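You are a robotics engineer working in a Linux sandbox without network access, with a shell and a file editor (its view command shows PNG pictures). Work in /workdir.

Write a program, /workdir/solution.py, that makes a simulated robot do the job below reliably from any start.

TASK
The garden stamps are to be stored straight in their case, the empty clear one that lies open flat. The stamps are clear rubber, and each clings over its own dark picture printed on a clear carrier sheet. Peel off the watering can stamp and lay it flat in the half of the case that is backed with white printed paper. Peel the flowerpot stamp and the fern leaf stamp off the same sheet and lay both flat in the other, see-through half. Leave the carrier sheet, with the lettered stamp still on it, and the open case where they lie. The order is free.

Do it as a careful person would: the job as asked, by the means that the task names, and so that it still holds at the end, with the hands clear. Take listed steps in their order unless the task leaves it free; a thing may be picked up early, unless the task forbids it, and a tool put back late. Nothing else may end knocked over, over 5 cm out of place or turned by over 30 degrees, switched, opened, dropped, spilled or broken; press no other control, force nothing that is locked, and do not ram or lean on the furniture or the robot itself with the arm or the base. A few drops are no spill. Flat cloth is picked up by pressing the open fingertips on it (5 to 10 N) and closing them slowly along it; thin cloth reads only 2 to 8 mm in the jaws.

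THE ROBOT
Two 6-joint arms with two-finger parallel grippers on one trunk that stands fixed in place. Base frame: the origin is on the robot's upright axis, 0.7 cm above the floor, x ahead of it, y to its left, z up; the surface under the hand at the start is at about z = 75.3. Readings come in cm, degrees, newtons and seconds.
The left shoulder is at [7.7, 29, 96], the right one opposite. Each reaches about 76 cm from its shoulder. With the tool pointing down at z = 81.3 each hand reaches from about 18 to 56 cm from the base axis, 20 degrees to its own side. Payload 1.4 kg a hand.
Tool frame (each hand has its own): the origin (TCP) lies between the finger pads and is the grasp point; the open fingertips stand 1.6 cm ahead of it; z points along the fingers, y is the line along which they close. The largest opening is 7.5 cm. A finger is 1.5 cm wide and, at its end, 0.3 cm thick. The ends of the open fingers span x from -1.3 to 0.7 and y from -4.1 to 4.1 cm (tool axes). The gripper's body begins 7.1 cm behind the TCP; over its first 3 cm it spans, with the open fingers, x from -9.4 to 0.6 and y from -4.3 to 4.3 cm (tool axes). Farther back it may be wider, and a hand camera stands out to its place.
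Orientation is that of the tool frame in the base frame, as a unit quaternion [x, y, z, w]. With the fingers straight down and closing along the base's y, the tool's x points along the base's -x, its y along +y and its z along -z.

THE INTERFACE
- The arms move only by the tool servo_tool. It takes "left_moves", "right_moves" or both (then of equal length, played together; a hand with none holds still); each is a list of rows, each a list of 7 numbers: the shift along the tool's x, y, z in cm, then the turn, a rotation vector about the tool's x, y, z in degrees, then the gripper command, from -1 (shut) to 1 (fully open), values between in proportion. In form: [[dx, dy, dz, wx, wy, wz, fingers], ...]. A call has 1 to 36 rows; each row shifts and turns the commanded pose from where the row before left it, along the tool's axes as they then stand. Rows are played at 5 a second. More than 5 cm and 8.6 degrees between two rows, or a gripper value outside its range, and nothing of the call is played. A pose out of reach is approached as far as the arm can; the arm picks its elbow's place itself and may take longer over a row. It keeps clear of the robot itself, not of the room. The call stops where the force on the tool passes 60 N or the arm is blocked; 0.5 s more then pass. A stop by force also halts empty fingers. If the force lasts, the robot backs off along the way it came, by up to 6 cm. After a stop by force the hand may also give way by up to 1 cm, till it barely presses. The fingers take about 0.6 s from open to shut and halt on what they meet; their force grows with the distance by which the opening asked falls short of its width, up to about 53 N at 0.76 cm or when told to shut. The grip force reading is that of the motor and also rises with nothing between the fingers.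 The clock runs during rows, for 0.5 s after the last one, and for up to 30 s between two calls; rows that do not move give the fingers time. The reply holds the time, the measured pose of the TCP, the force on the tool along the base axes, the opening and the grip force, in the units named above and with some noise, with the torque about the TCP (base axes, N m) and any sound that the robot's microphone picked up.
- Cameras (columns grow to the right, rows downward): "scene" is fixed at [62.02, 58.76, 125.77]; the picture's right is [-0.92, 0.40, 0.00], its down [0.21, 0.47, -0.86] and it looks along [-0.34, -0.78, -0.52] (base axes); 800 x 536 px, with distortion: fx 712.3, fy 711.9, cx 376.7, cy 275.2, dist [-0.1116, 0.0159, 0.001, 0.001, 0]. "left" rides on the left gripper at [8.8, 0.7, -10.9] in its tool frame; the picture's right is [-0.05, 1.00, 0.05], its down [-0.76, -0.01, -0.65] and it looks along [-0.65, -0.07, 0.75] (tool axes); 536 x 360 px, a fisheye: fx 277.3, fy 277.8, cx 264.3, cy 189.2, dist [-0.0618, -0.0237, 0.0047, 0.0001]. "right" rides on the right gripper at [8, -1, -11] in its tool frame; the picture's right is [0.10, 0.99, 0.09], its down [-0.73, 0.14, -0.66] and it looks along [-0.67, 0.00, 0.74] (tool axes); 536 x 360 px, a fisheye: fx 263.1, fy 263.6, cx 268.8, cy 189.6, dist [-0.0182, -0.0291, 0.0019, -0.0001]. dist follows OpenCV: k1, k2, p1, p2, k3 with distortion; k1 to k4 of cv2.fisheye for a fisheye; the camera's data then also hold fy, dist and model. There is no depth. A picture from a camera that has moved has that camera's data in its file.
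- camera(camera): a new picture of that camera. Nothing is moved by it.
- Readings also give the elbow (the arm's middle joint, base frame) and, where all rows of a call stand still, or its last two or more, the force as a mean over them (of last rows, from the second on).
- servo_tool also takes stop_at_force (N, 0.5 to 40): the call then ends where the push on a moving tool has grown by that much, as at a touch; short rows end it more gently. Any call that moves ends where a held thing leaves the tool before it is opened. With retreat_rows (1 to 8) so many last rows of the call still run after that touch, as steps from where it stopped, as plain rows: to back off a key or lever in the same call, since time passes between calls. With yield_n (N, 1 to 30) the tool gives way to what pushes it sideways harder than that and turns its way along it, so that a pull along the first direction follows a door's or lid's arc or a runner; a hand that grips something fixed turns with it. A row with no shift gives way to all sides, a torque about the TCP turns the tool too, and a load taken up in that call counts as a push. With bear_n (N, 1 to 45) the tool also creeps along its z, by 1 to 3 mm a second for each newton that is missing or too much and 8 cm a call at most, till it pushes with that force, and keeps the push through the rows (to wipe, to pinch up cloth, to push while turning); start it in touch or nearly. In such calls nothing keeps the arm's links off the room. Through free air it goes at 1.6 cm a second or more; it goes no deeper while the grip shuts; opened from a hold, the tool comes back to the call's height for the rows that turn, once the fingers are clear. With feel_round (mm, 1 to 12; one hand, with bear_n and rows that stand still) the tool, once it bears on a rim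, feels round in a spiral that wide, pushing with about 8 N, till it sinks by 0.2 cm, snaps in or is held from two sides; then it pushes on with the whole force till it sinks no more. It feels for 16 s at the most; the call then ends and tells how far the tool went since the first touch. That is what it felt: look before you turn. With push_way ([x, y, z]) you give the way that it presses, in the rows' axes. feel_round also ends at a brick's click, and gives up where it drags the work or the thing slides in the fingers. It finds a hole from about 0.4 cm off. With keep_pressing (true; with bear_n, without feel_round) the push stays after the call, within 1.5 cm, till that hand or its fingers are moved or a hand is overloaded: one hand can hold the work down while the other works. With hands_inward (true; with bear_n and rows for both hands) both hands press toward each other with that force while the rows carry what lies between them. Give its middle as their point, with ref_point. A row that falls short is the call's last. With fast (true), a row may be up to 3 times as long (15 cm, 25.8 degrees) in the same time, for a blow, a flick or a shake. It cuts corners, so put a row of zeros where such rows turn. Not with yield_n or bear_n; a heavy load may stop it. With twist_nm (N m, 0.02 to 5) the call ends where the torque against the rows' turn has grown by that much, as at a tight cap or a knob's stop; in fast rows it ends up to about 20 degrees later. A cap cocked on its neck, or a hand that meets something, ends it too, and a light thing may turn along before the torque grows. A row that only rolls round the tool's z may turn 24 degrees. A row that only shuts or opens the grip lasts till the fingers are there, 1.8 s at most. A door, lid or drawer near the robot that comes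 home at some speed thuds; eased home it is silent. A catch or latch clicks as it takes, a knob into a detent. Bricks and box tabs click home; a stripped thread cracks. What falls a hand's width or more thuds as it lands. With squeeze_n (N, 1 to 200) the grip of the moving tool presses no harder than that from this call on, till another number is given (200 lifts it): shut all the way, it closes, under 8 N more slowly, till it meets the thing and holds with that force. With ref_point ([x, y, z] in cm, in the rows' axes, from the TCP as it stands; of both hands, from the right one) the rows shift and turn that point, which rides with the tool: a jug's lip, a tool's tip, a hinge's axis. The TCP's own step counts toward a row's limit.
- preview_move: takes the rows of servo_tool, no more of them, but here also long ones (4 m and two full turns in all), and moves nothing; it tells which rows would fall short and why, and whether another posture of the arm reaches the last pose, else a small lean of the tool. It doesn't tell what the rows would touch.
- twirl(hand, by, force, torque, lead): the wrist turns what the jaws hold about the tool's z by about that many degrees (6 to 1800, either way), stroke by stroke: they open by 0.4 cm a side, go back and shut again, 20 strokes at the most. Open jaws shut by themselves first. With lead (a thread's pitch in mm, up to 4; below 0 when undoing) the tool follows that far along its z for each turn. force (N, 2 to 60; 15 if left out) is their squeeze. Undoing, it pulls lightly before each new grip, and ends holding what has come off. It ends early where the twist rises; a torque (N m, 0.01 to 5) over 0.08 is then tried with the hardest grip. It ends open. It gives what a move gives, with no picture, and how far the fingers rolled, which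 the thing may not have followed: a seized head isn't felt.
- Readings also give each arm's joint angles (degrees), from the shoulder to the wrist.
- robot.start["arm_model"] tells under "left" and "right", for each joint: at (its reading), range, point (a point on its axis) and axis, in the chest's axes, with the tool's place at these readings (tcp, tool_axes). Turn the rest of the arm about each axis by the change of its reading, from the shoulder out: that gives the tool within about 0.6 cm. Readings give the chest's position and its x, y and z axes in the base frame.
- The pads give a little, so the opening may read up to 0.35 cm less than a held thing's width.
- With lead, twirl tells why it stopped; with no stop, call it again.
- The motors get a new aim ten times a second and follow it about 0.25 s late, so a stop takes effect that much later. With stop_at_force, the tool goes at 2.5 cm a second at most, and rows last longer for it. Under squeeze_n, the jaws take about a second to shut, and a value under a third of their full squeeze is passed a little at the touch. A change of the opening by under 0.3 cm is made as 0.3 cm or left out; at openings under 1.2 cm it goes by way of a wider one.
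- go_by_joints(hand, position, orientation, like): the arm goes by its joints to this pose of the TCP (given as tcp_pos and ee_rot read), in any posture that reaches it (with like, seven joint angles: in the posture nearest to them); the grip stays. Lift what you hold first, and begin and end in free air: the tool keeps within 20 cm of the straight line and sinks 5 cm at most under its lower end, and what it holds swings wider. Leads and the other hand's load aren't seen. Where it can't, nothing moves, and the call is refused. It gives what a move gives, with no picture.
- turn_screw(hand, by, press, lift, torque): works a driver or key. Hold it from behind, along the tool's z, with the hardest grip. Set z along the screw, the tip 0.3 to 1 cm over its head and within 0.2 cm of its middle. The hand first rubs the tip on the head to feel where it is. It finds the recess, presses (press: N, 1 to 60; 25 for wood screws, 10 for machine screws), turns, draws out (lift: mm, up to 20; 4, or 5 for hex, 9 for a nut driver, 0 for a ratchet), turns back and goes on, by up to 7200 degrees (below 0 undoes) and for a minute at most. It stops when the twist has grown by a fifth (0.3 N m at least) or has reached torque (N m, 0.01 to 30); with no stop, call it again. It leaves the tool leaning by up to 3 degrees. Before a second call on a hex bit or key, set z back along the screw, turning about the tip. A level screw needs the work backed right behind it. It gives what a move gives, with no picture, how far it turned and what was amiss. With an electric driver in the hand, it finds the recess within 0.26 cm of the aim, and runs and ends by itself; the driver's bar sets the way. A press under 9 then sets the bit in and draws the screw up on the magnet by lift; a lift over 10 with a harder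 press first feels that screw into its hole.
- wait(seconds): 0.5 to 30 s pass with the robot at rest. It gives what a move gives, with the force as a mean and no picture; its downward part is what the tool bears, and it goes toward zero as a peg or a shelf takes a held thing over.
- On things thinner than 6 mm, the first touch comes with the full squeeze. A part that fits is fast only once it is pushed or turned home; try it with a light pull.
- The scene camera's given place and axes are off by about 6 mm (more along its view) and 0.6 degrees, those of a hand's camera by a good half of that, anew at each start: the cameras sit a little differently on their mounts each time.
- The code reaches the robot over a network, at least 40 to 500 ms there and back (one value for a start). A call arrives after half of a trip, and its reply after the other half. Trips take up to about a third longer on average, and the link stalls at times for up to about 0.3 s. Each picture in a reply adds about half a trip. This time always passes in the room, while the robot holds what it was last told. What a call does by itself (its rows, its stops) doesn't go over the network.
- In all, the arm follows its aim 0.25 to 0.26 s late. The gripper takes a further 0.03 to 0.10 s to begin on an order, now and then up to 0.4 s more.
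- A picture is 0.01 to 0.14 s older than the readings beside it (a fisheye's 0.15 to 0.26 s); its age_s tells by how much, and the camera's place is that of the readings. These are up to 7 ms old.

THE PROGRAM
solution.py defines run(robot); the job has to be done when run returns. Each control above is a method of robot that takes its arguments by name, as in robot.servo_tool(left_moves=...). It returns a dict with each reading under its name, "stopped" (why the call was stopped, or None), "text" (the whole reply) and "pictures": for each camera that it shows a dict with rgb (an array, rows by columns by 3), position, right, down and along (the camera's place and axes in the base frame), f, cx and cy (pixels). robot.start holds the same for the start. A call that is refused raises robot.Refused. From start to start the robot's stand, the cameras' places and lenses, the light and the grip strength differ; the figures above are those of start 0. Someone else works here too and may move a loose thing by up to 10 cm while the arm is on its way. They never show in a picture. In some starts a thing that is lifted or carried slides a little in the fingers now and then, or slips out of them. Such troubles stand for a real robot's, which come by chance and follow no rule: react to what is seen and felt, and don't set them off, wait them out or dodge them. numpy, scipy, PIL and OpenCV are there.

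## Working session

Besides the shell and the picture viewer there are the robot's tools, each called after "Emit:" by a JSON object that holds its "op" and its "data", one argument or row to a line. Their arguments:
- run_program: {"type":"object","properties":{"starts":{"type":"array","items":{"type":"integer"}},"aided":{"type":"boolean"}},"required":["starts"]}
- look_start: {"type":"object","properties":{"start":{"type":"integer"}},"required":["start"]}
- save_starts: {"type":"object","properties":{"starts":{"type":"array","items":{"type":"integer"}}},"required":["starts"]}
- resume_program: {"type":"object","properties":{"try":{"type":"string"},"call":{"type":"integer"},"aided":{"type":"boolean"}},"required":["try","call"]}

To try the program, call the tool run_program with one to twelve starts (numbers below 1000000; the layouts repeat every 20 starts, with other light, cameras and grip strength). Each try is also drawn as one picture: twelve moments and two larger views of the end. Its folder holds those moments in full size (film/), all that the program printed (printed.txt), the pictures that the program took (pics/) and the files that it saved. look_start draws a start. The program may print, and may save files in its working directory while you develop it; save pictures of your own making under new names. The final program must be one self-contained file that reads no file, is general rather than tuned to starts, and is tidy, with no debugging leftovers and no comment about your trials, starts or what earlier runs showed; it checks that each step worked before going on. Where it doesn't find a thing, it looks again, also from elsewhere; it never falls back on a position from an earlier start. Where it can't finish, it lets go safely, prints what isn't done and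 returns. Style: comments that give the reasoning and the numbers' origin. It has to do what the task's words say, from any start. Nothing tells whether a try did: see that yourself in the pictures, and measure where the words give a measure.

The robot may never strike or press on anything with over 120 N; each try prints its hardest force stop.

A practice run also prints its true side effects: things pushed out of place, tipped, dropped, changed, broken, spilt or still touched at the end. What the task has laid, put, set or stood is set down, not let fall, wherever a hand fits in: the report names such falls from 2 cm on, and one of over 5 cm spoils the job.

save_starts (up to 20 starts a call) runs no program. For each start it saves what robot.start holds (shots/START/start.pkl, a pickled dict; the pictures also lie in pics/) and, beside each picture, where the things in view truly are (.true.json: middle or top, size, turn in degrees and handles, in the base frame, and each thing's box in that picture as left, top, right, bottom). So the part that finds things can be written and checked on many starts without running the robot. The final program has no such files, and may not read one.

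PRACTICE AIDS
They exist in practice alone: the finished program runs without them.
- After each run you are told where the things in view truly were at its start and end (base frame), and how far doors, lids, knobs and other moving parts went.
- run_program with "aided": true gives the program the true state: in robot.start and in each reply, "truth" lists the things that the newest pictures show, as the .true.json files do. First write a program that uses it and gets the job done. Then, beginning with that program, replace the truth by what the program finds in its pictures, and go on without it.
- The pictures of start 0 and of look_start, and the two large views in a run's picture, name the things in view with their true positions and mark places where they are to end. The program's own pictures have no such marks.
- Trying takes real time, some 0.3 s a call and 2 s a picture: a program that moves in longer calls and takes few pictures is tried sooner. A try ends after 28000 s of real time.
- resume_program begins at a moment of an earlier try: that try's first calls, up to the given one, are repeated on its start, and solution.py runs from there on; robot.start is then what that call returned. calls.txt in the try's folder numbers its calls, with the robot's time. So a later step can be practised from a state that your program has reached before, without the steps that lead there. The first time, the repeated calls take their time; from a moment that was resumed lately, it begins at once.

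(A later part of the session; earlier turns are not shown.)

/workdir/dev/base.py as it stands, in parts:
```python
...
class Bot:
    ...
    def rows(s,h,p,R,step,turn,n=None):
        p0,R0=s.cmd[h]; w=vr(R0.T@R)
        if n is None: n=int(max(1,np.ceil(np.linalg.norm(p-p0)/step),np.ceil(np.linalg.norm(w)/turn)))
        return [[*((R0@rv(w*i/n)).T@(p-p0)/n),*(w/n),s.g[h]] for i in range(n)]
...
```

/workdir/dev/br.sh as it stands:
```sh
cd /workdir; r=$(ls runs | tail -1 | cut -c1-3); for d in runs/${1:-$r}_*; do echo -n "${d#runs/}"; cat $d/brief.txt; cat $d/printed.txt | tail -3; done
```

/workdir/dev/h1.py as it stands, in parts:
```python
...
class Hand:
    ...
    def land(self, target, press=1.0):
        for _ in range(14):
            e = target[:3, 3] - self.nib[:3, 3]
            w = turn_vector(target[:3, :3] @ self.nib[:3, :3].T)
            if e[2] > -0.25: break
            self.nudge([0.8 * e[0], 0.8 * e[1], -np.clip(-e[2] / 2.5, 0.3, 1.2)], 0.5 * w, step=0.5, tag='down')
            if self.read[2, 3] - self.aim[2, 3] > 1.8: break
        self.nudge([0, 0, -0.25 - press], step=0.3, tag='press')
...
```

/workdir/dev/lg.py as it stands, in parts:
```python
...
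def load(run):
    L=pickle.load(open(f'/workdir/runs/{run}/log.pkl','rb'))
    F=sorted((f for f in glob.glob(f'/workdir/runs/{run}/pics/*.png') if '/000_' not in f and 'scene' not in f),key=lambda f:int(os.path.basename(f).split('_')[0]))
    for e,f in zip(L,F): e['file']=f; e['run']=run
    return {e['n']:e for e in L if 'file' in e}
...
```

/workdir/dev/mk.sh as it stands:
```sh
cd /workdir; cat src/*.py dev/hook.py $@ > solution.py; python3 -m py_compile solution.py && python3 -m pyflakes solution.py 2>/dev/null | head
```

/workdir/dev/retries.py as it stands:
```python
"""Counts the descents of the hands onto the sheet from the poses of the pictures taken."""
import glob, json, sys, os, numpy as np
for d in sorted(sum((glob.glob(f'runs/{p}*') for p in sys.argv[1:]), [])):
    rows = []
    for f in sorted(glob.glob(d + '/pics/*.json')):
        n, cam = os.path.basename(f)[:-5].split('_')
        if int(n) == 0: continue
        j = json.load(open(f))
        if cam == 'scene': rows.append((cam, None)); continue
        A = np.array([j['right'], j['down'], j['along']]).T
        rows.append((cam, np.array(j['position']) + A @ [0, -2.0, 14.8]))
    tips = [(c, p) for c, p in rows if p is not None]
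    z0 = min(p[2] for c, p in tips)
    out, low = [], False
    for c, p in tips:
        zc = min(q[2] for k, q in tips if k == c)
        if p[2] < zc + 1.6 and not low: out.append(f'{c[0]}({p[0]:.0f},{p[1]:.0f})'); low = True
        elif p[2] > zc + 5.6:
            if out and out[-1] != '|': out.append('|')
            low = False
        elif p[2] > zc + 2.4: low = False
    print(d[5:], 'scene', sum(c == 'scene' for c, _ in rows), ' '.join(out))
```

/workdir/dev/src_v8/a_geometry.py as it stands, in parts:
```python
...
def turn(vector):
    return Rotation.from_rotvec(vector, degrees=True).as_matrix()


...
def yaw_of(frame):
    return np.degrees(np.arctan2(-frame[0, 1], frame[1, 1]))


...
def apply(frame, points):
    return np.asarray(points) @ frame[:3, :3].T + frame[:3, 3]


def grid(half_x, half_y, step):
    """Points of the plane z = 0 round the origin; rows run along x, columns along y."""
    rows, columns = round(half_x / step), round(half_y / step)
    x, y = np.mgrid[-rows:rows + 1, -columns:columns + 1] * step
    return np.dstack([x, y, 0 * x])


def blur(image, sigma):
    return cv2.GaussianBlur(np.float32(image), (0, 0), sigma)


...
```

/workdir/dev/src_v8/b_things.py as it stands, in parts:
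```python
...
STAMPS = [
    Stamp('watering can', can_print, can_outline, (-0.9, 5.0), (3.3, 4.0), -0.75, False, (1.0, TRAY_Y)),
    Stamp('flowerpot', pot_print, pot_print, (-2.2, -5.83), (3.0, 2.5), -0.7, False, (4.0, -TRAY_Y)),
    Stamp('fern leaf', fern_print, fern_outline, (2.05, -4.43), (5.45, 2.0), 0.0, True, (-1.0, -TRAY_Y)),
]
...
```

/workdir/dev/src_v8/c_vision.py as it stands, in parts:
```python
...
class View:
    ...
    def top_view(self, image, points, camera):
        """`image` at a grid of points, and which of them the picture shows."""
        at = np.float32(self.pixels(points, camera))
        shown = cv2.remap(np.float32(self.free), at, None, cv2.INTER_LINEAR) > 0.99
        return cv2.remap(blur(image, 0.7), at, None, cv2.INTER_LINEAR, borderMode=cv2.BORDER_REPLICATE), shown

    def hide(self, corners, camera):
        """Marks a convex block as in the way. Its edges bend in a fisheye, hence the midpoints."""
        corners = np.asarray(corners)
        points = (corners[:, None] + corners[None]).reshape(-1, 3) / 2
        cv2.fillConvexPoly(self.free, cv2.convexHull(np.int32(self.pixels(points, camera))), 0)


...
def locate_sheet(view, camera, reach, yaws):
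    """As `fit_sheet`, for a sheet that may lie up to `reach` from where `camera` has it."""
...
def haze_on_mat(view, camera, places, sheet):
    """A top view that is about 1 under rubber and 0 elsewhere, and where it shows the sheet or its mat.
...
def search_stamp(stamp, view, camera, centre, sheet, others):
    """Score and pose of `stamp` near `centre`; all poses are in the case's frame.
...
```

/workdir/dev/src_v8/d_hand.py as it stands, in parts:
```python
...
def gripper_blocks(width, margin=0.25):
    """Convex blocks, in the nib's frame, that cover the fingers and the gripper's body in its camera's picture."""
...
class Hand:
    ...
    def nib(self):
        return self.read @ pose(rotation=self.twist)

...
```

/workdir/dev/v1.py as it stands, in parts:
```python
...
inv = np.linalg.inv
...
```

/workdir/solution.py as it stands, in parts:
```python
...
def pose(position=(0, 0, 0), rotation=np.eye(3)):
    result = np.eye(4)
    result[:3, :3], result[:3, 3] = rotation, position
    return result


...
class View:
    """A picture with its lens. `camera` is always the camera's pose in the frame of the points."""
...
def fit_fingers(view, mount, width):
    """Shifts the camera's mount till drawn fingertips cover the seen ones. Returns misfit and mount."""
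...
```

View /workdir/runs/040_start140/film.png

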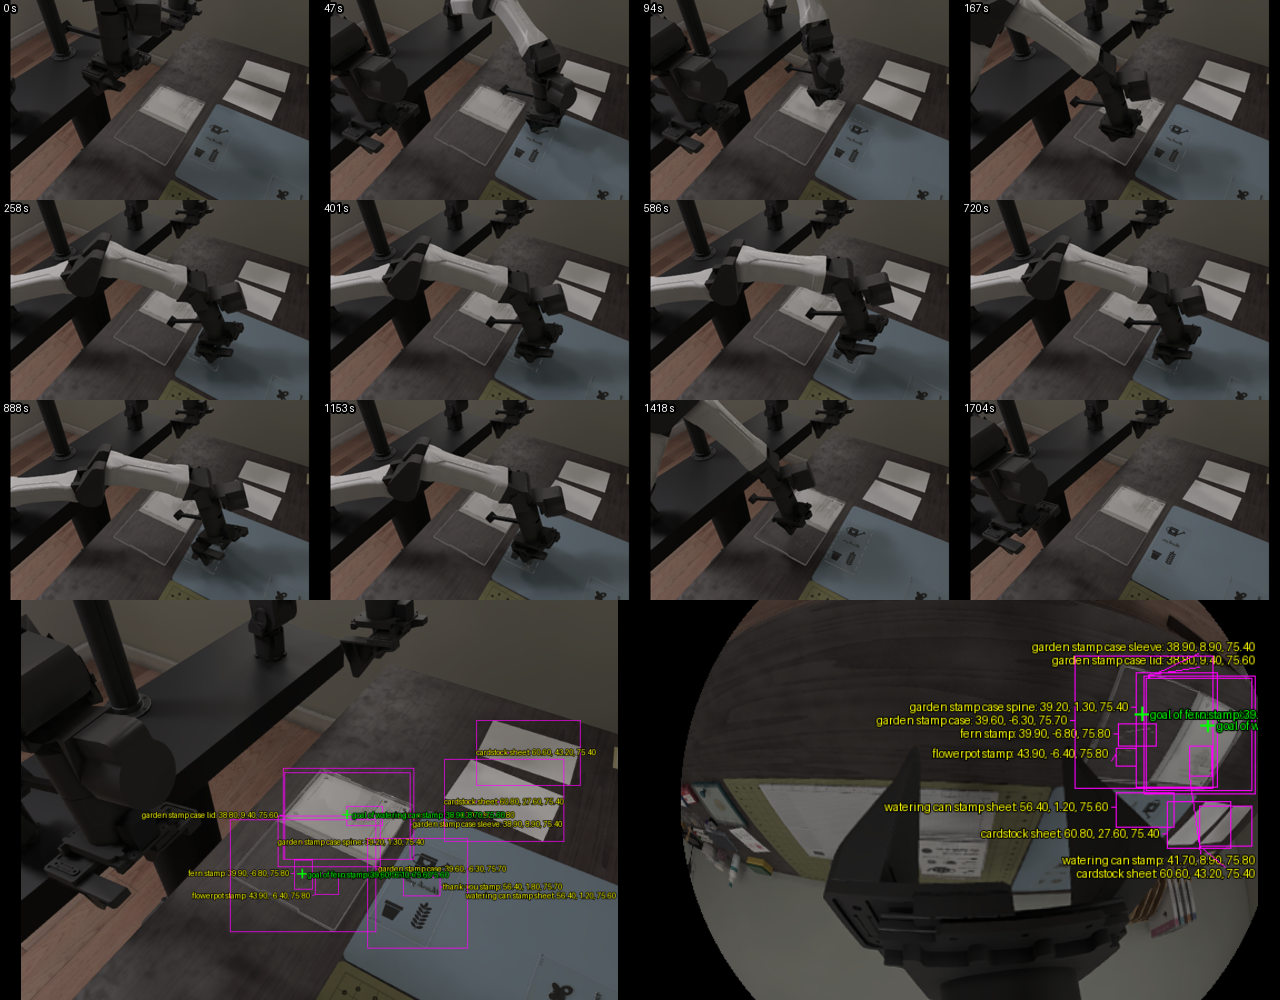

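View /workdir/runs/040_start144/film.png

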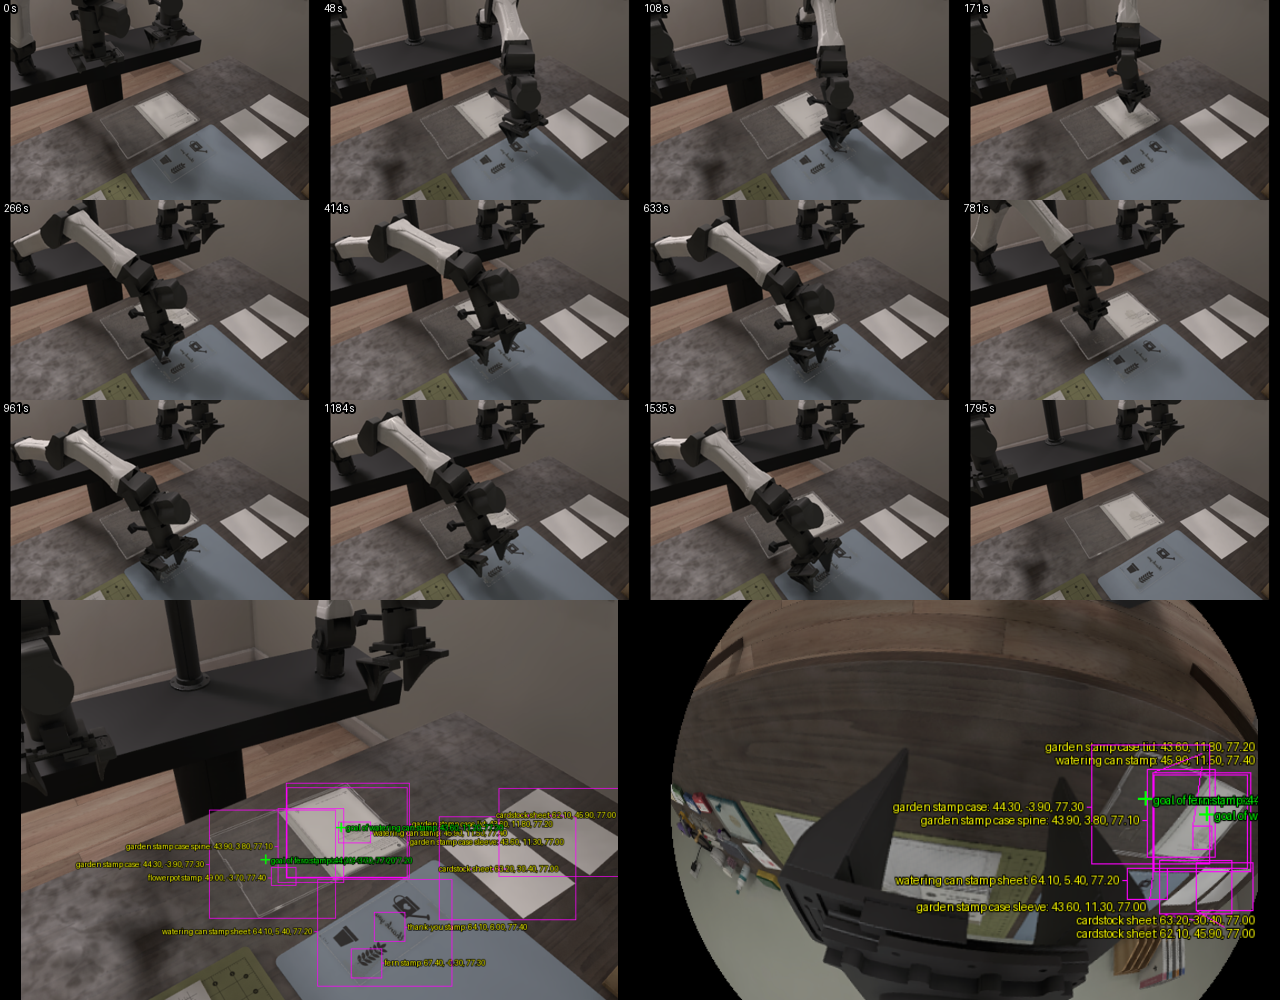

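```bash
cd /workdir && sh dev/mk.sh
```

```text
(no output)
```

Emit:
{"op": "run_program", "data": {
  "starts": [140,144],
  "aided": true
}}

```text
start 140: the program ran to its end; ended at 529 s after 381 calls; force stops 0; side effects: none; picture: runs/041_start140/film.png
truly, at the start (base frame, cm): watering can stamp middle [56.4, 7.4, 75.7], turned 3.0 degrees; garden stamp case cover tray top [38.6, 8.5, 75.6], turned -87.0 degrees; flowerpot stamp middle [55.0, -3.5, 75.7], turned 3.0 degrees; garden stamp case base tray top [39.3, -6.4, 75.6], turned -87.0 degrees; fern stamp middle [59.1, -1.8, 75.7], turned 3.0 degrees; garden stamp case middle [39.3, -6.5, 75.7], turned -87.0 degrees; garden stamp case lid middle [38.6, 9.2, 75.6], turned to 90.0 degrees (shut 0.0, open 90.0); garden stamp case sleeve middle [38.6, 8.7, 75.4], turned to -0.0 degrees (shut 0.0, open 5.0); garden stamp case spine middle [38.9, 1.1, 75.4], turned to 90.0 degrees (shut 0.0, open 90.0); watering can stamp sheet middle [56.9, 2.4, 75.5], turned 3.0 degrees; thank-you stamp middle [56.9, 3.0, 75.7], turned 3.0 degrees; cardstock sheet middle [60.8, 27.6, 75.4], its own corners [[51.8, 34.1, 75.4], [51.7, 21.4, 75.4], [69.8, 21.2, 75.4], [69.9, 33.9, 75.4]], 100% lying open
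truly, at the end (base frame, cm): watering can stamp middle [42.1, 9.2, 75.8], turned 4.0 degrees; garden stamp case cover tray top [38.7, 8.8, 75.6], turned -87.0 degrees; flowerpot stamp middle [44.7, -6.4, 75.8], turned 1.0 degrees; garden stamp case base tray top [39.5, -6.1, 75.6], turned -87.0 degrees; fern stamp middle [39.0, -6.3, 75.8], turned 1.0 degrees; garden stamp case lid middle [38.7, 9.4, 75.6], turned to 90.0 degrees (shut 0.0, open 90.0); garden stamp case sleeve middle [38.7, 8.9, 75.4], turned to -0.0 degrees (shut 0.0, open 5.0); garden stamp case middle [39.5, -6.2, 75.7], turned -87.0 degrees; garden stamp case spine middle [39.1, 1.4, 75.4], turned to 90.0 degrees (shut 0.0, open 90.0); cardstock sheet middle [60.8, 27.6, 75.4], its own corners [[51.8, 34.1, 75.4], [51.7, 21.4, 75.4], [69.8, 21.2, 75.4], [69.9, 33.9, 75.4]], 100% lying open; cardstock sheet middle [60.6, 43.2, 75.4], its own corners [[51.1, 48.8, 75.4], [52.1, 36.1, 75.4], [70.1, 37.5, 75.4], [69.1, 50.2, 75.4]], 100% lying open; thank-you stamp middle [56.8, 2.5, 75.7], turned 3.0 degrees; watering can stamp sheet middle [56.8, 1.9, 75.6], turned 3.0 degrees
truly, parts that move: garden stamp case lid turns from 0 (shut) to 90 (open) degrees: 90 at the start, 90 to 90 on the way, 90 at the end; garden stamp case sleeve turns from 0 (shut) to 5 (open) degrees: -0 at the start, -0 to -0 on the way, -0 at the end; garden stamp case spine turns from 0 (shut) to 90 (open) degrees: 90 at the start, 90 to 90 on the way, 90 at the end; tea stamp case spine turns from 0 (shut) to 90 (open) degrees: -0 at the start, -0 to -0 on the way, -0 at the end; tea stamp case sleeve turns from 0 (shut) to 5 (open) degrees: -0 at the start, -0 to -0 on the way, -0 at the end

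start 144: the program ran to its end; ended at 459 s after 328 calls; force stops 0; side effects: none; picture: runs/041_start144/film.png
truly, at the start (base frame, cm): watering can stamp middle [60.1, 10.0, 77.3], turned 6.0 degrees; garden stamp case cover tray top [42.2, 10.0, 77.2], turned -84.0 degrees; flowerpot stamp middle [59.3, -1.0, 77.3], turned 6.0 degrees; garden stamp case base tray top [43.8, -4.8, 77.2], turned -84.0 degrees; fern stamp middle [63.4, 0.9, 77.3], turned 6.0 degrees; garden stamp case lid middle [42.2, 10.6, 77.2], turned to 90.0 degrees (shut 0.0, open 90.0); garden stamp case middle [43.8, -4.9, 77.3], turned -84.0 degrees; garden stamp case sleeve middle [42.2, 10.2, 77.0], turned to -0.0 degrees (shut 0.0, open 5.0); garden stamp case spine middle [43.0, 2.7, 77.1], turned to 90.0 degrees (shut 0.0, open 90.0); thank-you stamp middle [60.8, 5.6, 77.3], turned 6.0 degrees; watering can stamp sheet middle [60.9, 5.0, 77.2], turned 6.0 degrees; cardstock sheet middle [63.2, 30.4, 77.0], its own corners [[53.9, 36.3, 77.0], [54.5, 23.6, 77.0], [72.6, 24.6, 77.0], [71.9, 37.2, 77.0]], 100% lying open
truly, at the end (base frame, cm): watering can stamp middle [44.8, 10.3, 77.4], turned 1.0 degrees; garden stamp case cover tray top [41.8, 9.7, 77.3], turned -86.0 degrees; flowerpot stamp middle [47.9, -5.0, 77.4], turned 5.0 degrees; garden stamp case base tray top [43.0, -5.2, 77.2], turned -86.0 degrees; fern stamp middle [41.5, -5.8, 77.4], turned 6.0 degrees; garden stamp case lid middle [41.8, 10.3, 77.2], turned to 90.0 degrees (shut 0.0, open 90.0); garden stamp case sleeve middle [41.8, 9.8, 77.0], turned to -0.0 degrees (shut 0.0, open 5.0); garden stamp case middle [43.0, -5.3, 77.3], turned -86.0 degrees; garden stamp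 case spine middle [42.4, 2.3, 77.1], turned to 90.0 degrees (shut 0.0, open 90.0); cardstock sheet middle [63.2, 30.4, 77.0], its own corners [[53.9, 36.3, 77.0], [54.5, 23.6, 77.0], [72.6, 24.6, 77.0], [71.9, 37.2, 77.0]], 100% lying open; cardstock sheet middle [62.1, 45.9, 77.0], its own corners [[52.2, 50.9, 77.0], [54.0, 38.3, 77.0], [71.9, 40.9, 77.0], [70.2, 53.4, 77.0]], 100% lying open; thank-you stamp middle [60.6, 5.1, 77.4], turned 6.0 degrees; watering can stamp sheet middle [60.7, 4.5, 77.2], turned 6.0 degrees
truly, parts that move: garden stamp case lid turns from 0 (shut) to 90 (open) degrees: 90 at the start, 90 to 90 on the way, 90 at the end; garden stamp case sleeve turns from 0 (shut) to 5 (open) degrees: -0 at the start, -0 to -0 on the way, -0 at the end; garden stamp case spine turns from 0 (shut) to 90 (open) degrees: 90 at the start, 90 to 90 on the way, 90 at the end; butterfly stamp case spine turns from 0 (shut) to 90 (open) degrees: 0 at the start, 0 to 0 on the way, 0 at the end; tea stamp case spine turns from 0 (shut) to 90 (open) degrees: -0 at the start, -0 to -0 on the way, -0 at the end; tea stamp case sleeve turns from 0 (shut) to 5 (open) degrees: -0 at the start, -0 to -0 on the way, -0 at the end; tea stamp case lid turns from 0 (shut) to 90 (open) degrees: -0 at the start, -0 to -0 on the way, -0 at the end
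```

```bash
cd /workdir && cat src/*.py > solution.py; sh dev/br.sh 041
```

```text
041_start140
0 can: cal0.04 | l13 n38 x-0.15 w3.32@52 s6 bare z0.8-2.9 C@107 0.68(2.5,7.9,-0) DONE sh0.0,0.0,0.1/-0.1,0.1 
107 pot: cal0.07 | r17 n20 x0.07 w3.01@140 s2 bare z1.9-3.1 LEFT@161:touch_down C@190 0.76(4.8,-8.0,-0) DONE sh0.0,0.0,0.1/0.1,0.1 
190 fern: | r30 n20 x0.01 w5.52@218 s3 w4.46@226 HELD | r27 n18 x0.03 w3.5@263 COVERED z0.1-0.4 STAYED S@279 0.78(2.7,-4.2,-7) TRUE fern(2.7,-4.1) y-6 t1 | r32 n38 x0.07 w5.49@324 s4 w3.44@335 C@378 0.71(-0.9,-7.5,-5) DONE sh-0.1,-0.5,0.1/0.2,0.3 
END t0 z0.1-0.4 t0 z0.1-0.4 t0 z0.1-0.4 case 0.2,0.3,0.0 
 041_start144
0 can: cal0.07 | l25 n48 x0.08 w3.34@62 s2 bare z1.6-3.4 C@110 0.80(2.1,7.9,-5) DONE sh-0.2,0.1,0.0/0.0,0.1 
110 pot: cal0.04 | r29 n51 x-0.11 w3.02@176 s2 bare z1.5-2.8 C@230 0.77(4.7,-7.5,5) DONE sh-0.2,0.0,0.0/-0.2,0.0 
230 fern: LAG2@234 | r43 n28 x0.02 w5.53@267 s3 w3.42@277 bare z1.2-3.2 C@325 0.79(-2.0,-8.1,-0) DONE sh-0.2,-0.5,0.0/-0.8,-0.4 
END t0 z0.0-0.3 t0 z0.0-0.3 t0 z0.0-0.3 case -0.8,-0.4,0.0 
 
```

```bash
cd /workdir; sed -i "s|sorted(glob.glob(d + '/pics/\*.json'))|sorted(glob.glob(d + '/pics/*.json'), key=lambda f: int(os.path.basename(f).split('_')[0]))|" dev/retries.py; python3 dev/retries.py 040_start140 040_start144; cat dev/lg.py | head -30; cat > dev/t40.py <<'EOF'
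import sys, glob, os, json
exec(open('/workdir/solution.py').read())
from PIL import Image
np.set_printoptions(precision=2, suppress=True, linewidth=200)
def pics(d, side):
    fs = [f for f in glob.glob(f'{d}/pics/*_{side}.json')]
    return sorted((int(os.path.basename(f).split('_')[0]), f) for f in fs)
def view(f):
    j = json.load(open(f)); j['rgb'] = np.array(Image.open(f[:-5] + '.png').convert('RGB')); return View(j)
if __name__ == '__main__':
    import pickle
    for s in (140, 144):
        L = pickle.load(open(f'runs/041_start{s}/log.pkl', 'rb'))
        e = [e for e in L if e['side'] == 'right']; given = e[0]['mount']
        print(s, 'rerun shift', (e[-1]['mount'] - given)[:3, 3], 'width', e[0]['width'])
        for r in ('040', '041'):
            P = pics(f'runs/{r}_start{s}', 'right')
            for n, f in P[1:5]:
                v = view(f)
                try: m, mt = fit_fingers(v, given, 7.5); print(r, n, v.pose[:3, 3], round(m, 3), (mt - given)[:3, 3])
                except Exception as x: print(r, n, 'err', x)
EOF
python3 dev/t40.py
```

```text
040_start140 scene 1 l(56,7) | r(56,-4) | r(60,-2) r(60,-1) r(60,-2) r(61,-3) r(60,-3) r(60,-2) r(60,-3) r(60,-2) r(61,-2) r(60,-3) r(60,-3) r(60,-2) r(60,-3) r(60,-2) r(60,-3) | r(59,-4) r(59,-3) r(60,-4) r(60,-4) | r(59,-4) | r(60,-4) | r(60,-4) |
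040_start144 scene 1 l(59,10) l(59,10) l(59,10) | r(60,-1) r(60,-1) r(64,1) r(64,0) r(64,0) r(64,-1) r(64,-1) r(64,-1) r(64,-2) r(64,-2) r(63,-2) r(64,-2) r(64,-2) r(64,-2) r(64,-2) r(64,-2) | r(66,-2) r(66,-2) r(66,-2) r(66,-2) r(66,-2) r(67,-1) r(67,-1) r(67,-1) r(67,-1) r(67,-1) |
import sys,glob,pickle,os; sys.path.insert(0,'/workdir/dev')
import geo
for _f in sorted(glob.glob('/workdir/src/*.py')): exec(open(_f).read())
def load(run):
    L=pickle.load(open(f'/workdir/runs/{run}/log.pkl','rb'))
    F=sorted((f for f in glob.glob(f'/workdir/runs/{run}/pics/*.png') if '/000_' not in f and 'scene' not in f),key=lambda f:int(os.path.basename(f).split('_')[0]))
    for e,f in zip(L,F): e['file']=f; e['run']=run
    return {e['n']:e for e in L if 'file' in e}
def view(e):
    v=View(geo.loadpic(e['file']))
    for b in gripper_blocks(e['width']): v.hide(b,e['mount'])
    return v
def mont(ims,cols,out='/workdir/dev/m.png'):
    ims=[np.uint8(np.clip(i,0,255)) for i in ims]; ims=[np.dstack([i]*3) if i.ndim==2 else i for i in ims]
    ims+=[0*ims[0]]*(-len(ims)%cols)
    cv2.imwrite(out,np.vstack([np.hstack(ims[i:i+cols]) for i in range(0,len(ims),cols)]))
def show(items,cols=3,crop=np.s_[20:280,70:470],scale=1):
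    ims=[]
    for r,n in items:
        a=cv2.imread(load(r)[n]['file'])[crop].astype('f4'); a=(a/np.percentile(a,99.5))**.7*255
        ims.append(cv2.resize(a,None,fx=scale,fy=scale,interpolation=cv2.INTER_CUBIC if scale>1 else cv2.INTER_AREA))
    mont(ims,cols)
NM = {'sheet': 'watering can stamp sheet', 'pot': 'flowerpot stamp', 'fern': 'fern stamp', 'can': 'watering can stamp', 'case': 'garden stamp case'}
140 rerun shift [ 0.39 -0.47 -0.33] width 7.5
040 102 [43.22 -3.39 93.46] 0.064 [ 0.38 -0.47 -0.32]
040 103 [43.22 -3.39 93.46] 0.064 [ 0.38 -0.47 -0.32]
040 105 [43.41 -4.15 90.51] 0.104 [0.17 1.3  0.02]
040 106 [43.41 -4.15 90.51] 0.104 [ 0.21  1.28 -0.05]
041 134 [43.24 -3.39 93.38] 0.07 [ 0.39 -0.47 -0.33]
041 135 [43.24 -3.39 93.38] 0.067 [ 0.38 -0.47 -0.33]
041 138 [43.63 -4.04 90.93] 0.078 [ 0.21  1.27 -0.05]
041 139 [43.63 -4.04 90.93] 0.079 [ 0.27  1.24 -0.15]
144 rerun shift [-0.14 -0.03  0.17] width 7.5
040 165 [41.45  0.05 92.95] 0.043 [-0.14 -0.03  0.18]
040 166 [41.45  0.05 92.95] 0.043 [-0.14 -0.03  0.17]
040 169 [46.06 -2.47 90.23] 0.264 [ 4.98 -0.8  -8.63]
040 171 [46.87 -3.06 88.81] 0.278 [ 4.92 -0.8  -8.4 ]
041 137 [41.09  0.09 93.26] 0.04 [-0.14 -0.03  0.17]
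041 138 [41.09  0.09 93.26] 0.04 [-0.14 -0.03  0.17]
041 141 [45.97 -2.16 90.23] 0.263 [ 4.93 -0.79 -8.47]
041 143 [46.89 -2.68 89.14] 0.249 [ 4.95 -0.8  -8.55]
```

```bash
cd /workdir && cat > dev/t41.py <<'EOF'
"""Replays the fern phase of a clean run from its pictures: landings and searches."""
__name__ = 'x'; exec(open('/workdir/dev/t40.py').read())
import pickle
from multiprocessing import Pool
s, first = int(sys.argv[1]), int(sys.argv[2])
L = pickle.load(open(f'runs/041_start{s}/log.pkl', 'rb')); e = [e for e in L if e['side'] == 'right']
mount, sheet = e[-1]['mount'], [x for x in e if x['subject'] == 'fern'][5]['sheet']
def ang(R):
    a = Rotation.from_matrix(R @ np.diag([-1., 1, -1])).as_euler('ZXY', degrees=True); return a[0], -a[2]
fern = STAMPS[2]; rows = []; ims = []
for n, f in pics(f'runs/040_start{s}', 'right'):
    if n < first: continue
    v = view(f); nib = v.pose @ inv(mount); high = nib[2, 3] - sheet[2, 3] > 5.1
    for b in gripper_blocks(7.5 if high else 7.0, .5): v.hide(b, mount)
    if nib[0, 3] < sheet[0, 3] - 9: rows.append((n, 'case', nib[2, 3] - sheet[2, 3])); continue
    m, cam = locate_sheet(v, inv(sheet) @ v.pose, 5, (-6, 0, 6))
    if m < .7: continue
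    nb = cam @ inv(mount); H = turn([0, 0, yaw_of(nib) - yaw_of(nb)]); sheet = pose(nib[:3, 3] - H @ nb[:3, 3], H)
    rows.append((n, 'sheet', nb[2, 3], nb, sheet.copy(), v, cam, m))
out = []
for i, r in enumerate(rows):
    if r[1] == 'case':
        if not out or not out[-1].endswith('case'): out.append(f'{r[0]} case')
        continue
    n, _, z, nb, sh, v, cam, m = r
    nxt = rows[i + 1] if i + 1 < len(rows) else None
    if z < 1.6 and nxt and nxt[2] > z + .7:
        out.append(f'{n} land({nb[0,3]:.2f},{nb[1,3]:.1f},{z:.1f}) y{ang(nb[:3,:3])[0]:.0f} l{ang(nb[:3,:3])[1]:.0f} +{nxt[0]-n} sh{sh[0,3]:.1f},{sh[1,3]:.1f}')
    elif z > 5.1:
        C = pose([-18, -.7, 0]); S = inv(C)
        sc, p = search_stamp(fern, v, S @ cam, apply(S, [2, -4.4, 0])[:2], S, [(S, lettering)]); p = C @ p
        out.append(f'{n}   SEEK {sc:.2f} ({p[0,3]:.1f},{p[1,3]:.1f}) y{yaw_of(p):.0f}')
        pl = grid(4, 4.5, .05) + [2, -4.4, .15]; hz, _ = haze_on_mat(v, cam, pl, np.eye(4)); top = v.top_view(v.grey, pl, cam)[0]
        im = np.vstack([top / np.median(top) * 140, 90 + 70 * blur(hz, 2)]); cv2.putText(im, str(n), (3, 14), 0, .5, 255); ims.append(im)
print('\n'.join(out))
ims = [np.uint8(np.clip(i, 0, 255)) for i in ims][:16]; ims += [0 * ims[0]] * (-len(ims) % 8)
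cv2.imwrite(f'/tmp/f{s}.png', np.vstack([np.hstack(ims[i:i + 8]) for i in range(0, len(ims), 8)]))
EOF
(python3 dev/t41.py 140 170 > /tmp/a.txt 2>&1 & python3 dev/t41.py 144 255 > /tmp/b.txt 2>&1; wait); cat /tmp/a.txt; echo; cat /tmp/b.txt
```

```text
193 case
216 land(1.92,-4.2,0.1) y0 l30 +27 sh57.9,3.3
277 land(2.17,-4.5,0.1) y-0 l28 +25 sh57.8,3.8
320 land(1.63,-4.6,0.1) y0 l28 +19 sh57.8,3.1
357 land(2.39,-4.8,0.1) y-0 l30 +23 sh57.9,3.0
396 land(1.84,-4.9,0.1) y-0 l27 +5 sh57.6,3.0
414 land(2.00,-4.5,0.1) y0 l28 +21 sh57.6,3.0
453 land(1.74,-4.6,0.1) y0 l28 +19 sh57.6,2.9
485 land(2.09,-4.5,0.1) y0 l27 +7 sh57.6,3.0
507 land(2.62,-4.6,0.1) y-0 l28 +5 sh57.6,3.2
526 land(2.55,-4.6,0.2) y-0 l28 +18 sh57.6,3.1
564 land(2.19,-4.7,0.1) y-0 l28 +26 sh57.7,2.7
626 land(2.33,-4.1,0.1) y-18 l32 +28 sh57.7,2.6
672 land(1.92,-4.2,0.1) y-18 l32 +17 sh57.6,2.2
707 land(2.74,-3.7,0.1) y-18 l32 +5 sh57.6,2.6
730 land(2.74,-4.3,0.1) y-18 l32 +33 sh57.6,2.3
765 case
806   SEEK 0.78 (1.7,-4.9) y-10
825 land(1.69,-4.9,0.1) y-10 l26 +31 sh57.3,2.2
875 land(1.31,-4.8,0.1) y-9 l26 +21 sh57.4,2.2
915 land(2.05,-5.0,0.1) y-10 l28 +8 sh57.5,2.1
945 land(1.78,-5.1,0.1) y-10 l28 +19 sh57.4,2.4
966 case
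1006   SEEK 0.74 (1.9,-5.7) y35
1025 land(1.99,-5.8,0.1) y35 l26 +30 sh56.8,2.3
1057 case
1098   SEEK 0.76 (1.9,-5.7) y30
1119 land(2.19,-5.5,0.2) y30 l27 +25 sh56.9,2.3
1144 land(1.72,-5.2,1.6) y31 l26 +2 sh57.0,2.0
1146 case
1186   SEEK 0.73 (1.9,-5.7) y30
1208 land(1.93,-5.8,0.1) y30 l26 +28 sh56.9,2.3
1236 land(1.44,-6.7,1.5) y30 l24 +2 sh56.9,2.4
1238 case

292 case
323 land(2.32,-4.4,0.1) y-0 l43 +27 sh61.1,5.8
365 land(2.05,-4.5,0.1) y0 l40 +10 sh60.8,5.2
400 land(1.84,-4.4,0.1) y-0 l40 +23 sh60.7,5.3
423 land(0.90,-4.0,1.4) y0 l38 +21 sh60.5,4.6
466 land(2.27,-4.8,0.1) y0 l38 +20 sh61.0,4.3
506 land(2.09,-4.8,0.1) y-0 l39 +25 sh60.4,4.5
531 land(0.76,-4.4,1.4) y1 l36 +19 sh60.1,4.3
552   SEEK 0.86 (1.7,-4.9) y-10
553   SEEK 0.87 (1.7,-4.9) y-10
569 land(1.77,-5.2,0.1) y-9 l38 +22 sh60.4,4.3
591 land(0.64,-5.2,1.4) y-9 l36 +2 sh60.6,4.3
593 case
655 land(2.28,-6.0,0.1) y10 l36 +26 sh60.7,4.0
683 case
726   SEEK 0.70 (2.3,-5.9) y5
746 land(2.37,-6.0,0.1) y5 l36 +20 sh60.7,3.9
790 land(1.88,-6.1,0.1) y5 l38 +16 sh59.9,4.4
826 land(2.10,-6.2,0.1) y5 l39 +7 sh60.3,4.4
851 land(1.90,-6.2,0.1) y5 l39 +7 sh60.5,4.4
877 land(2.05,-6.2,0.1) y5 l40 +7 sh60.7,4.4
902 land(1.98,-6.1,0.2) y5 l41 +7 sh61.1,4.4
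930 land(2.07,-6.1,0.3) y5 l41 +20 sh61.2,4.4
950   SEEK 0.67 (2.7,-6.2) y15
952   SEEK 0.68 (2.6,-6.1) y10
953   SEEK 0.68 (2.6,-6.1) y10
970 land(2.28,-6.4,0.7) y12 l43 +10 sh61.8,4.5
994 land(2.10,-6.1,1.2) y12 l43 +13 sh62.1,4.4
1020 land(1.74,-6.3,1.3) y12 l43 +15 sh62.5,4.6
1047 land(1.70,-6.4,1.6) y12 l44 +15 sh62.6,4.9
1075 land(1.56,-6.4,1.3) y12 l44 +27 sh62.9,5.0
1102 case
1146   SEEK 0.62 (2.7,-6.1) y15
1148   SEEK 0.66 (2.6,-6.2) y10
1149   SEEK 0.66 (2.6,-6.2) y10
1167 land(2.38,-6.4,0.4) y15 l47 +13 sh63.2,5.6
1278 land(2.50,-6.2,0.1) y15 l48 +27 sh63.4,5.4
1305 case
```

```bash
cd /workdir
python3 -c "
import cv2,numpy as np
a,b=cv2.imread('/tmp/f140.png',0),cv2.imread('/tmp/f144.png',0)
print(a.shape,b.shape)
cv2.imwrite('/tmp/f.png',np.vstack([a[:322],b[:322]]))"
```

```text
(322, 1448) (644, 1448)
```

View /tmp/f.png

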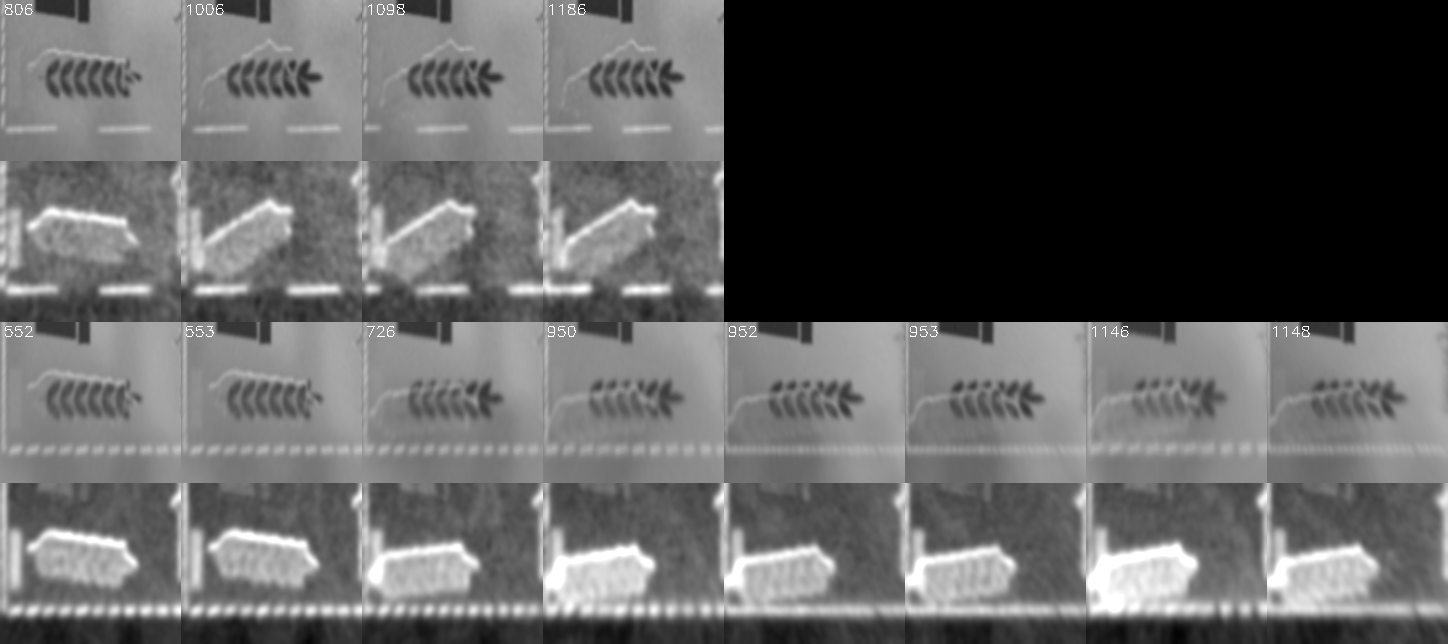

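```bash
cd /workdir
awk '$1>=215 && $1<=234' runs/041_start140/say.txt | cut -c1-175; awk '$1>=255 && $1<=268' runs/041_start140/say.txt | cut -c1-175;  awk '$1>=322 && $1<=338' runs/041_start140/say.txt | cut -c1-175
```

```text
215 r pinch 59.09,-1.38,75.95 a-0.8,29.7,0.5 e2.4,1.5,3.5 F3,2,4 w6.04,1 fern(2.1,-4.4) y0 t0 z0.1-0.4 sh0.0,0.0,0.1/0.1,0.1
216 r pinch 59.05,-1.43,75.94 a-0.8,29.3,0.3 e2.4,1.4,3.4 F-6,-3,4 w5.8,2 fern(2.1,-4.4) y0 t0 z0.1-0.4 sh0.0,0.0,0.1/0.1,0.1
217 r pinch 59.09,-1.51,75.94 a-1.0,29.3,0.2 e2.4,1.3,3.4 F-1,-0,5 w5.52,10 fern(2.1,-4.4) y0 t0 z0.1-0.4 sh0.0,0.0,0.1/0.1,0.1
218 r pinch 59.09,-1.51,75.94 a-1.0,29.3,0.2 e2.4,1.3,3.4 F-1,-1,4 w5.52,10 fern(2.1,-4.4) y0 t0 z0.1-0.4 sh0.0,0.0,0.1/0.1,0.1
219 r work_loose 59.13,-1.55,76.06 a-0.8,29.3,0.1 e1.1,1.1,1.6 F-5,-2,1 w5.52,9 fern(2.0,-4.4) y0 t0 z0.1-0.4 sh0.0,0.0,0.1/0.1,0.1
220 r work_loose 59.16,-1.57,76.07 a-0.9,29.5,0.0 e1.2,1.3,1.7 F7,4,3 w5.52,10 fern(2.0,-4.4) y0 t0 z0.1-0.4 sh0.0,0.0,0.1/0.1,0.1
221 r work_loose 59.15,-1.69,76.10 a-0.8,29.5,-0.6 e1.3,1.4,1.8 F6,4,2 w5.52,10 fern(2.0,-4.4) y0 t0 z0.1-0.4 sh0.0,-0.1,0.1/0.1,0.1
222 r work_loose 59.23,-1.50,76.30 a-0.4,30.2,-0.6 e0.0,0.0,0.0 F-1,-0,-1 w5.12,0 fern(2.5,-4.0) y-8 t10 z0.0-0.9 sh0.0,-0.2,0.1/0.1,0.1 stopped in row 5 (right hand): the hel
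223 r work_loose 58.90,-1.74,76.00 a-0.9,28.8,-0.7 e1.1,0.4,1.9 F-11,-7,4 w5.02,0 fern(2.7,-4.0) y-6 t1 z0.1-0.4 sh0.0,-0.2,0.1/0.1,0.1
224 r pinch 58.92,-1.59,76.06 a-0.7,28.9,-0.4 e1.1,0.6,2.0 F5,3,3 w4.74,0 fern(2.7,-4.1) y-6 t1 z0.1-0.4 sh0.0,-0.2,0.1/0.1,0.1
225 r pinch 58.93,-1.54,76.05 a-0.7,29.1,-0.2 e1.1,0.6,2.0 F5,4,5 w4.53,6 fern(2.7,-4.0) y-6 t1 z0.1-0.4 sh0.0,-0.3,0.1/0.1,0.1
226 r pinch 58.91,-1.54,76.05 a-0.7,29.1,-0.2 e1.1,0.6,2.0 F-2,0,4 w4.46,12 fern(2.7,-4.0) y-6 t1 z0.1-0.4 sh0.0,-0.3,0.1/0.1,0.1
227 r let_go 58.85,-1.52,76.02 a-0.7,28.8,-0.2 e1.1,0.7,1.9 F-7,-4,3 w4.77,0 fern(2.7,-4.0) y-6 t1 z0.1-0.4 sh0.0,-0.3,0.1/0.1,0.1
228 r lift_off 58.79,-1.55,76.21 a-0.8,28.7,-0.5 e-0.1,-0.0,0.2 F5,3,1 w4.77,0 fern(2.7,-4.0) y-6 t1 z0.1-0.4 sh0.0,-0.3,0.1/0.1,0.1
229 r lift_off 58.76,-1.54,76.21 a-0.8,28.7,-0.5 e-0.1,-0.0,-0.2 F-1,0,-0 w4.77,0 fern(2.7,-4.0) y-6 t1 z0.1-0.4 sh0.0,-0.3,0.1/0.1,0.1
230 r lift_off 58.69,-1.56,76.22 a-0.7,28.6,-0.6 e-0.2,-0.0,-0.6 F-5,-3,-2 w4.77,0 fern(2.7,-4.0) y-6 t1 z0.1-0.4 sh0.0,-0.3,0.1/0.1,0.1
231 r lift_off 58.51,-1.70,76.42 a-0.7,28.0,-0.9 e-0.3,-0.2,-0.8 F-8,-4,0 w4.77,0 fern(2.7,-4.0) y-6 t1 z0.1-0.4 sh0.0,-0.3,0.1/0.1,0.1
232 r lift_off 58.42,-1.78,76.61 a-0.7,27.9,-1.1 e-0.4,-0.3,-1.0 F-0,-1,-2 w4.77,0 fern(2.7,-4.0) y-6 t1 z0.1-0.4 sh0.0,-0.3,0.1/0.1,0.1
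233 r let_go 58.46,-1.82,76.69 a-0.7,27.8,-1.1 e-0.4,-0.3,-0.9 F4,2,-1 w6.88,0 fern(2.7,-4.0) y-6 t1 z0.1-0.4 sh0.0,-0.3,0.1/0.1,0.1
234 r let_go 58.48,-1.56,81.62 a-0.5,28.1,-0.9 e-0.4,-0.0,-0.5 F-8,-5,-1 w6.88,0 fern(2.7,-4.0) y-6 t1 z0.1-0.4 sh0.0,-0.3,0.1/0.1,0.1
255 r pinch 58.74,-1.45,75.96 a-0.4,27.1,-0.1 e2.4,1.3,3.3 F2,1,6 w6.04,0 fern(2.7,-4.0) y-6 t1 z0.1-0.4 sh0.0,-0.3,0.1/0.1,0.1
256 r pinch 58.74,-1.36,75.91 a-0.4,27.2,0.3 e2.3,1.4,3.3 F4,2,5 w5.74,0 fern(2.7,-4.0) y-6 t1 z0.1-0.4 sh0.0,-0.3,0.1/0.1,0.1
257 r pinch 58.72,-1.27,75.92 a-0.3,27.2,0.4 e2.3,1.5,3.3 F1,1,5 w5.46,1 fern(2.7,-4.1) y-6 t1 z0.1-0.4 sh0.0,-0.3,0.1/0.1,0.1
258 r pinch 58.70,-1.26,75.93 a-0.4,27.2,0.5 e2.3,1.5,3.3 F1,1,4 w5.18,0 fern(2.7,-4.1) y-6 t1 z0.1-0.4 sh0.0,-0.3,0.1/0.1,0.1
259 r pinch 58.69,-1.33,75.93 a-0.6,27.3,0.1 e2.3,1.4,3.3 F1,1,6 w4.71,4 fern(2.7,-4.1) y-6 t1 z0.1-0.4 sh0.0,-0.3,0.1/0.1,0.1
260 r pinch 58.68,-1.42,75.92 a-0.5,27.2,0.0 e2.3,1.3,3.3 F-6,-2,5 w4.46,2 fern(2.7,-4.0) y-6 t1 z0.1-0.4 sh0.0,-0.3,0.1/0.1,0.1
261 r pinch 58.64,-1.50,75.93 a-0.5,27.1,-0.2 e2.3,1.2,3.3 F-6,-3,5 w4.19,2 fern(2.7,-4.0) y-6 t1 z0.1-0.4 sh0.0,-0.3,0.1/0.1,0.1
262 r pinch 58.64,-1.60,75.94 a-0.4,27.2,-0.5 e2.2,1.1,3.3 F1,1,6 w3.72,4 fern(2.7,-4.0) y-6 t1 z0.1-0.4 sh0.0,-0.3,0.1/0.1,0.1
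263 r pinch 58.62,-1.62,75.94 a-0.6,27.2,-0.7 e2.2,1.1,3.3 F4,3,6 w3.5,4 fern(2.7,-4.1) y-6 t1 z0.1-0.4 sh0.0,-0.2,0.1/0.1,0.1
264 r lift_off 58.65,-1.83,76.20 a-0.7,27.1,-1.2 e0.0,-0.2,0.3 F4,2,0 w3.41,0 fern(2.7,-4.1) y-6 t1 z0.1-0.4 sh0.0,-0.2,0.1/0.1,0.1
265 r lift_off 58.55,-1.82,76.17 a-0.7,26.9,-1.4 e-0.1,-0.2,-0.2 F-3,-2,0 w3.41,0 fern(2.7,-4.1) y-6 t1 z0.1-0.4 sh0.0,-0.2,0.1/0.1,0.1
266 r lift_off 58.47,-1.81,76.53 a-0.6,26.8,-1.4 e-0.1,-0.2,-0.2 F-4,-3,-1 w3.41,0 fern(2.7,-4.1) y-6 t1 z0.1-0.4 sh0.0,-0.2,0.1/0.1,0.1
267 r lift 58.50,-1.55,78.97 a-0.4,27.0,-1.3 e-0.1,0.1,0.0 F0,1,0 w3.41,0 fern(2.7,-4.1) y-6 t1 z0.1-0.4 sh0.0,-0.2,0.1/0.1,0.1
322 r pinch 59.88,-1.60,75.92 a-7.8,31.6,0.2 e2.6,1.4,3.5 F-6,-2,5 w5.74,1 fern(2.7,-4.0) y-6 t1 z0.1-0.4 sh0.0,-0.3,0.1/0.1,0.1
323 r pinch 59.89,-1.51,75.89 a-7.8,31.4,0.3 e2.6,1.5,3.5 F-10,-6,4 w5.49,14 fern(2.7,-4.1) y-6 t1 z0.1-0.4 sh0.0,-0.3,0.1/0.1,0.1
324 r pinch 59.91,-1.52,75.91 a-7.8,31.6,0.3 e2.6,1.5,3.5 F-6,-4,5 w5.49,14 fern(2.7,-4.1) y-6 t1 z0.1-0.4 sh0.0,-0.3,0.1/0.1,0.1
325 r work_loose 59.93,-1.56,76.01 a-7.8,31.7,0.0 e1.2,1.1,1.7 F-8,-4,3 w5.49,15 fern(2.7,-4.1) y-6 t0 z0.1-0.4 sh0.0,-0.3,0.1/0.1,0.1
326 r work_loose 59.93,-1.60,76.01 a-7.7,31.7,-0.1 e1.3,1.3,1.8 F-7,-4,3 w5.49,14 fern(2.7,-4.0) y-6 t0 z0.1-0.4 sh0.0,-0.4,0.1/0.1,0.1
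327 r work_loose 59.96,-1.67,76.04 a-7.6,31.7,-0.5 e1.5,1.5,1.9 F5,5,4 w5.49,14 fern(2.8,-4.2) y-6 t0 z0.1-0.4 sh-0.1,-0.4,0.1/0.1,0.1
328 r work_loose 59.97,-1.69,76.04 a-7.5,32.0,-0.6 e1.6,1.7,2.0 F7,6,3 w5.49,15 fern(2.8,-4.2) y-6 t0 z0.1-0.4 sh-0.1,-0.4,0.1/0.1,0.1
329 r work_loose 59.79,-2.06,76.28 a-7.3,32.3,-2.1 e0.0,0.0,0.0 F-2,-1,1 w5.02,0 fern(2.7,-4.1) y-6 t3 z0.3-1.7 sh-0.2,-0.8,0.1/0.1,0.1 stopped in row 7 (right hand): the held
330 r work_loose 59.59,-2.04,76.03 a-7.4,31.2,-1.5 e1.0,0.1,2.0 F-8,-5,4 w5.02,0 fern(2.6,-4.2) y-6 t2 z0.2-1.6 sh-0.2,-0.8,0.1/0.1,0.1
331 r pinch 59.67,-1.90,76.04 a-7.4,31.3,-1.2 e1.1,0.3,2.0 F5,3,4 w4.71,0 fern(2.6,-4.0) y-6 t2 z0.2-1.8 sh-0.2,-0.8,0.1/0.1,0.1
332 r pinch 59.63,-1.83,76.03 a-7.3,31.2,-1.0 e1.0,0.3,2.0 F0,0,4 w4.43,0 fern(2.6,-3.9) y-6 t2 z0.3-1.9 sh-0.2,-0.8,0.1/0.1,0.1
333 r pinch 59.65,-1.73,76.04 a-7.7,31.1,-0.6 e1.1,0.4,2.0 F5,3,3 w3.88,0 fern(2.6,-3.9) y-6 t1 z0.3-2.2 sh-0.2,-0.8,0.1/0.1,0.1
334 r pinch 59.69,-1.77,76.03 a-7.8,31.1,-0.6 e1.1,0.4,2.0 F3,2,4 w3.72,0 fern(2.6,-4.2) y-6 t1 z0.3-2.2 sh-0.1,-0.5,0.1/0.1,0.1
335 r pinch 59.68,-1.69,76.02 a-7.8,31.3,-0.3 e1.1,0.5,2.0 F-4,-3,4 w3.44,0 fern(2.6,-4.1) y-6 t1 z0.4-2.3 sh-0.1,-0.5,0.1/0.1,0.1
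336 r lift_off 59.67,-1.67,76.13 a-7.7,31.4,-0.5 e-0.0,0.0,0.1 F-6,-4,1 w3.44,1 fern(2.6,-4.1) y-6 t1 z0.4-2.3 sh-0.1,-0.5,0.1/0.1,0.1
337 r lift_off 59.66,-1.72,76.18 a-7.7,31.4,-0.5 e-0.0,-0.0,-0.2 F-3,-2,-1 w3.44,1 fern(2.5,-4.2) y-6 t1 z0.4-2.3 sh-0.1,-0.5,0.1/0.1,0.1
338 r lift_off 59.58,-1.69,76.20 a-7.7,31.3,-0.5 e-0.1,0.0,-0.6 F-2,-2,-1 w3.44,1 fern(2.5,-4.2) y-6 t1 z0.4-2.3 sh-0.1,-0.5,0.1/0.1,0.1
```

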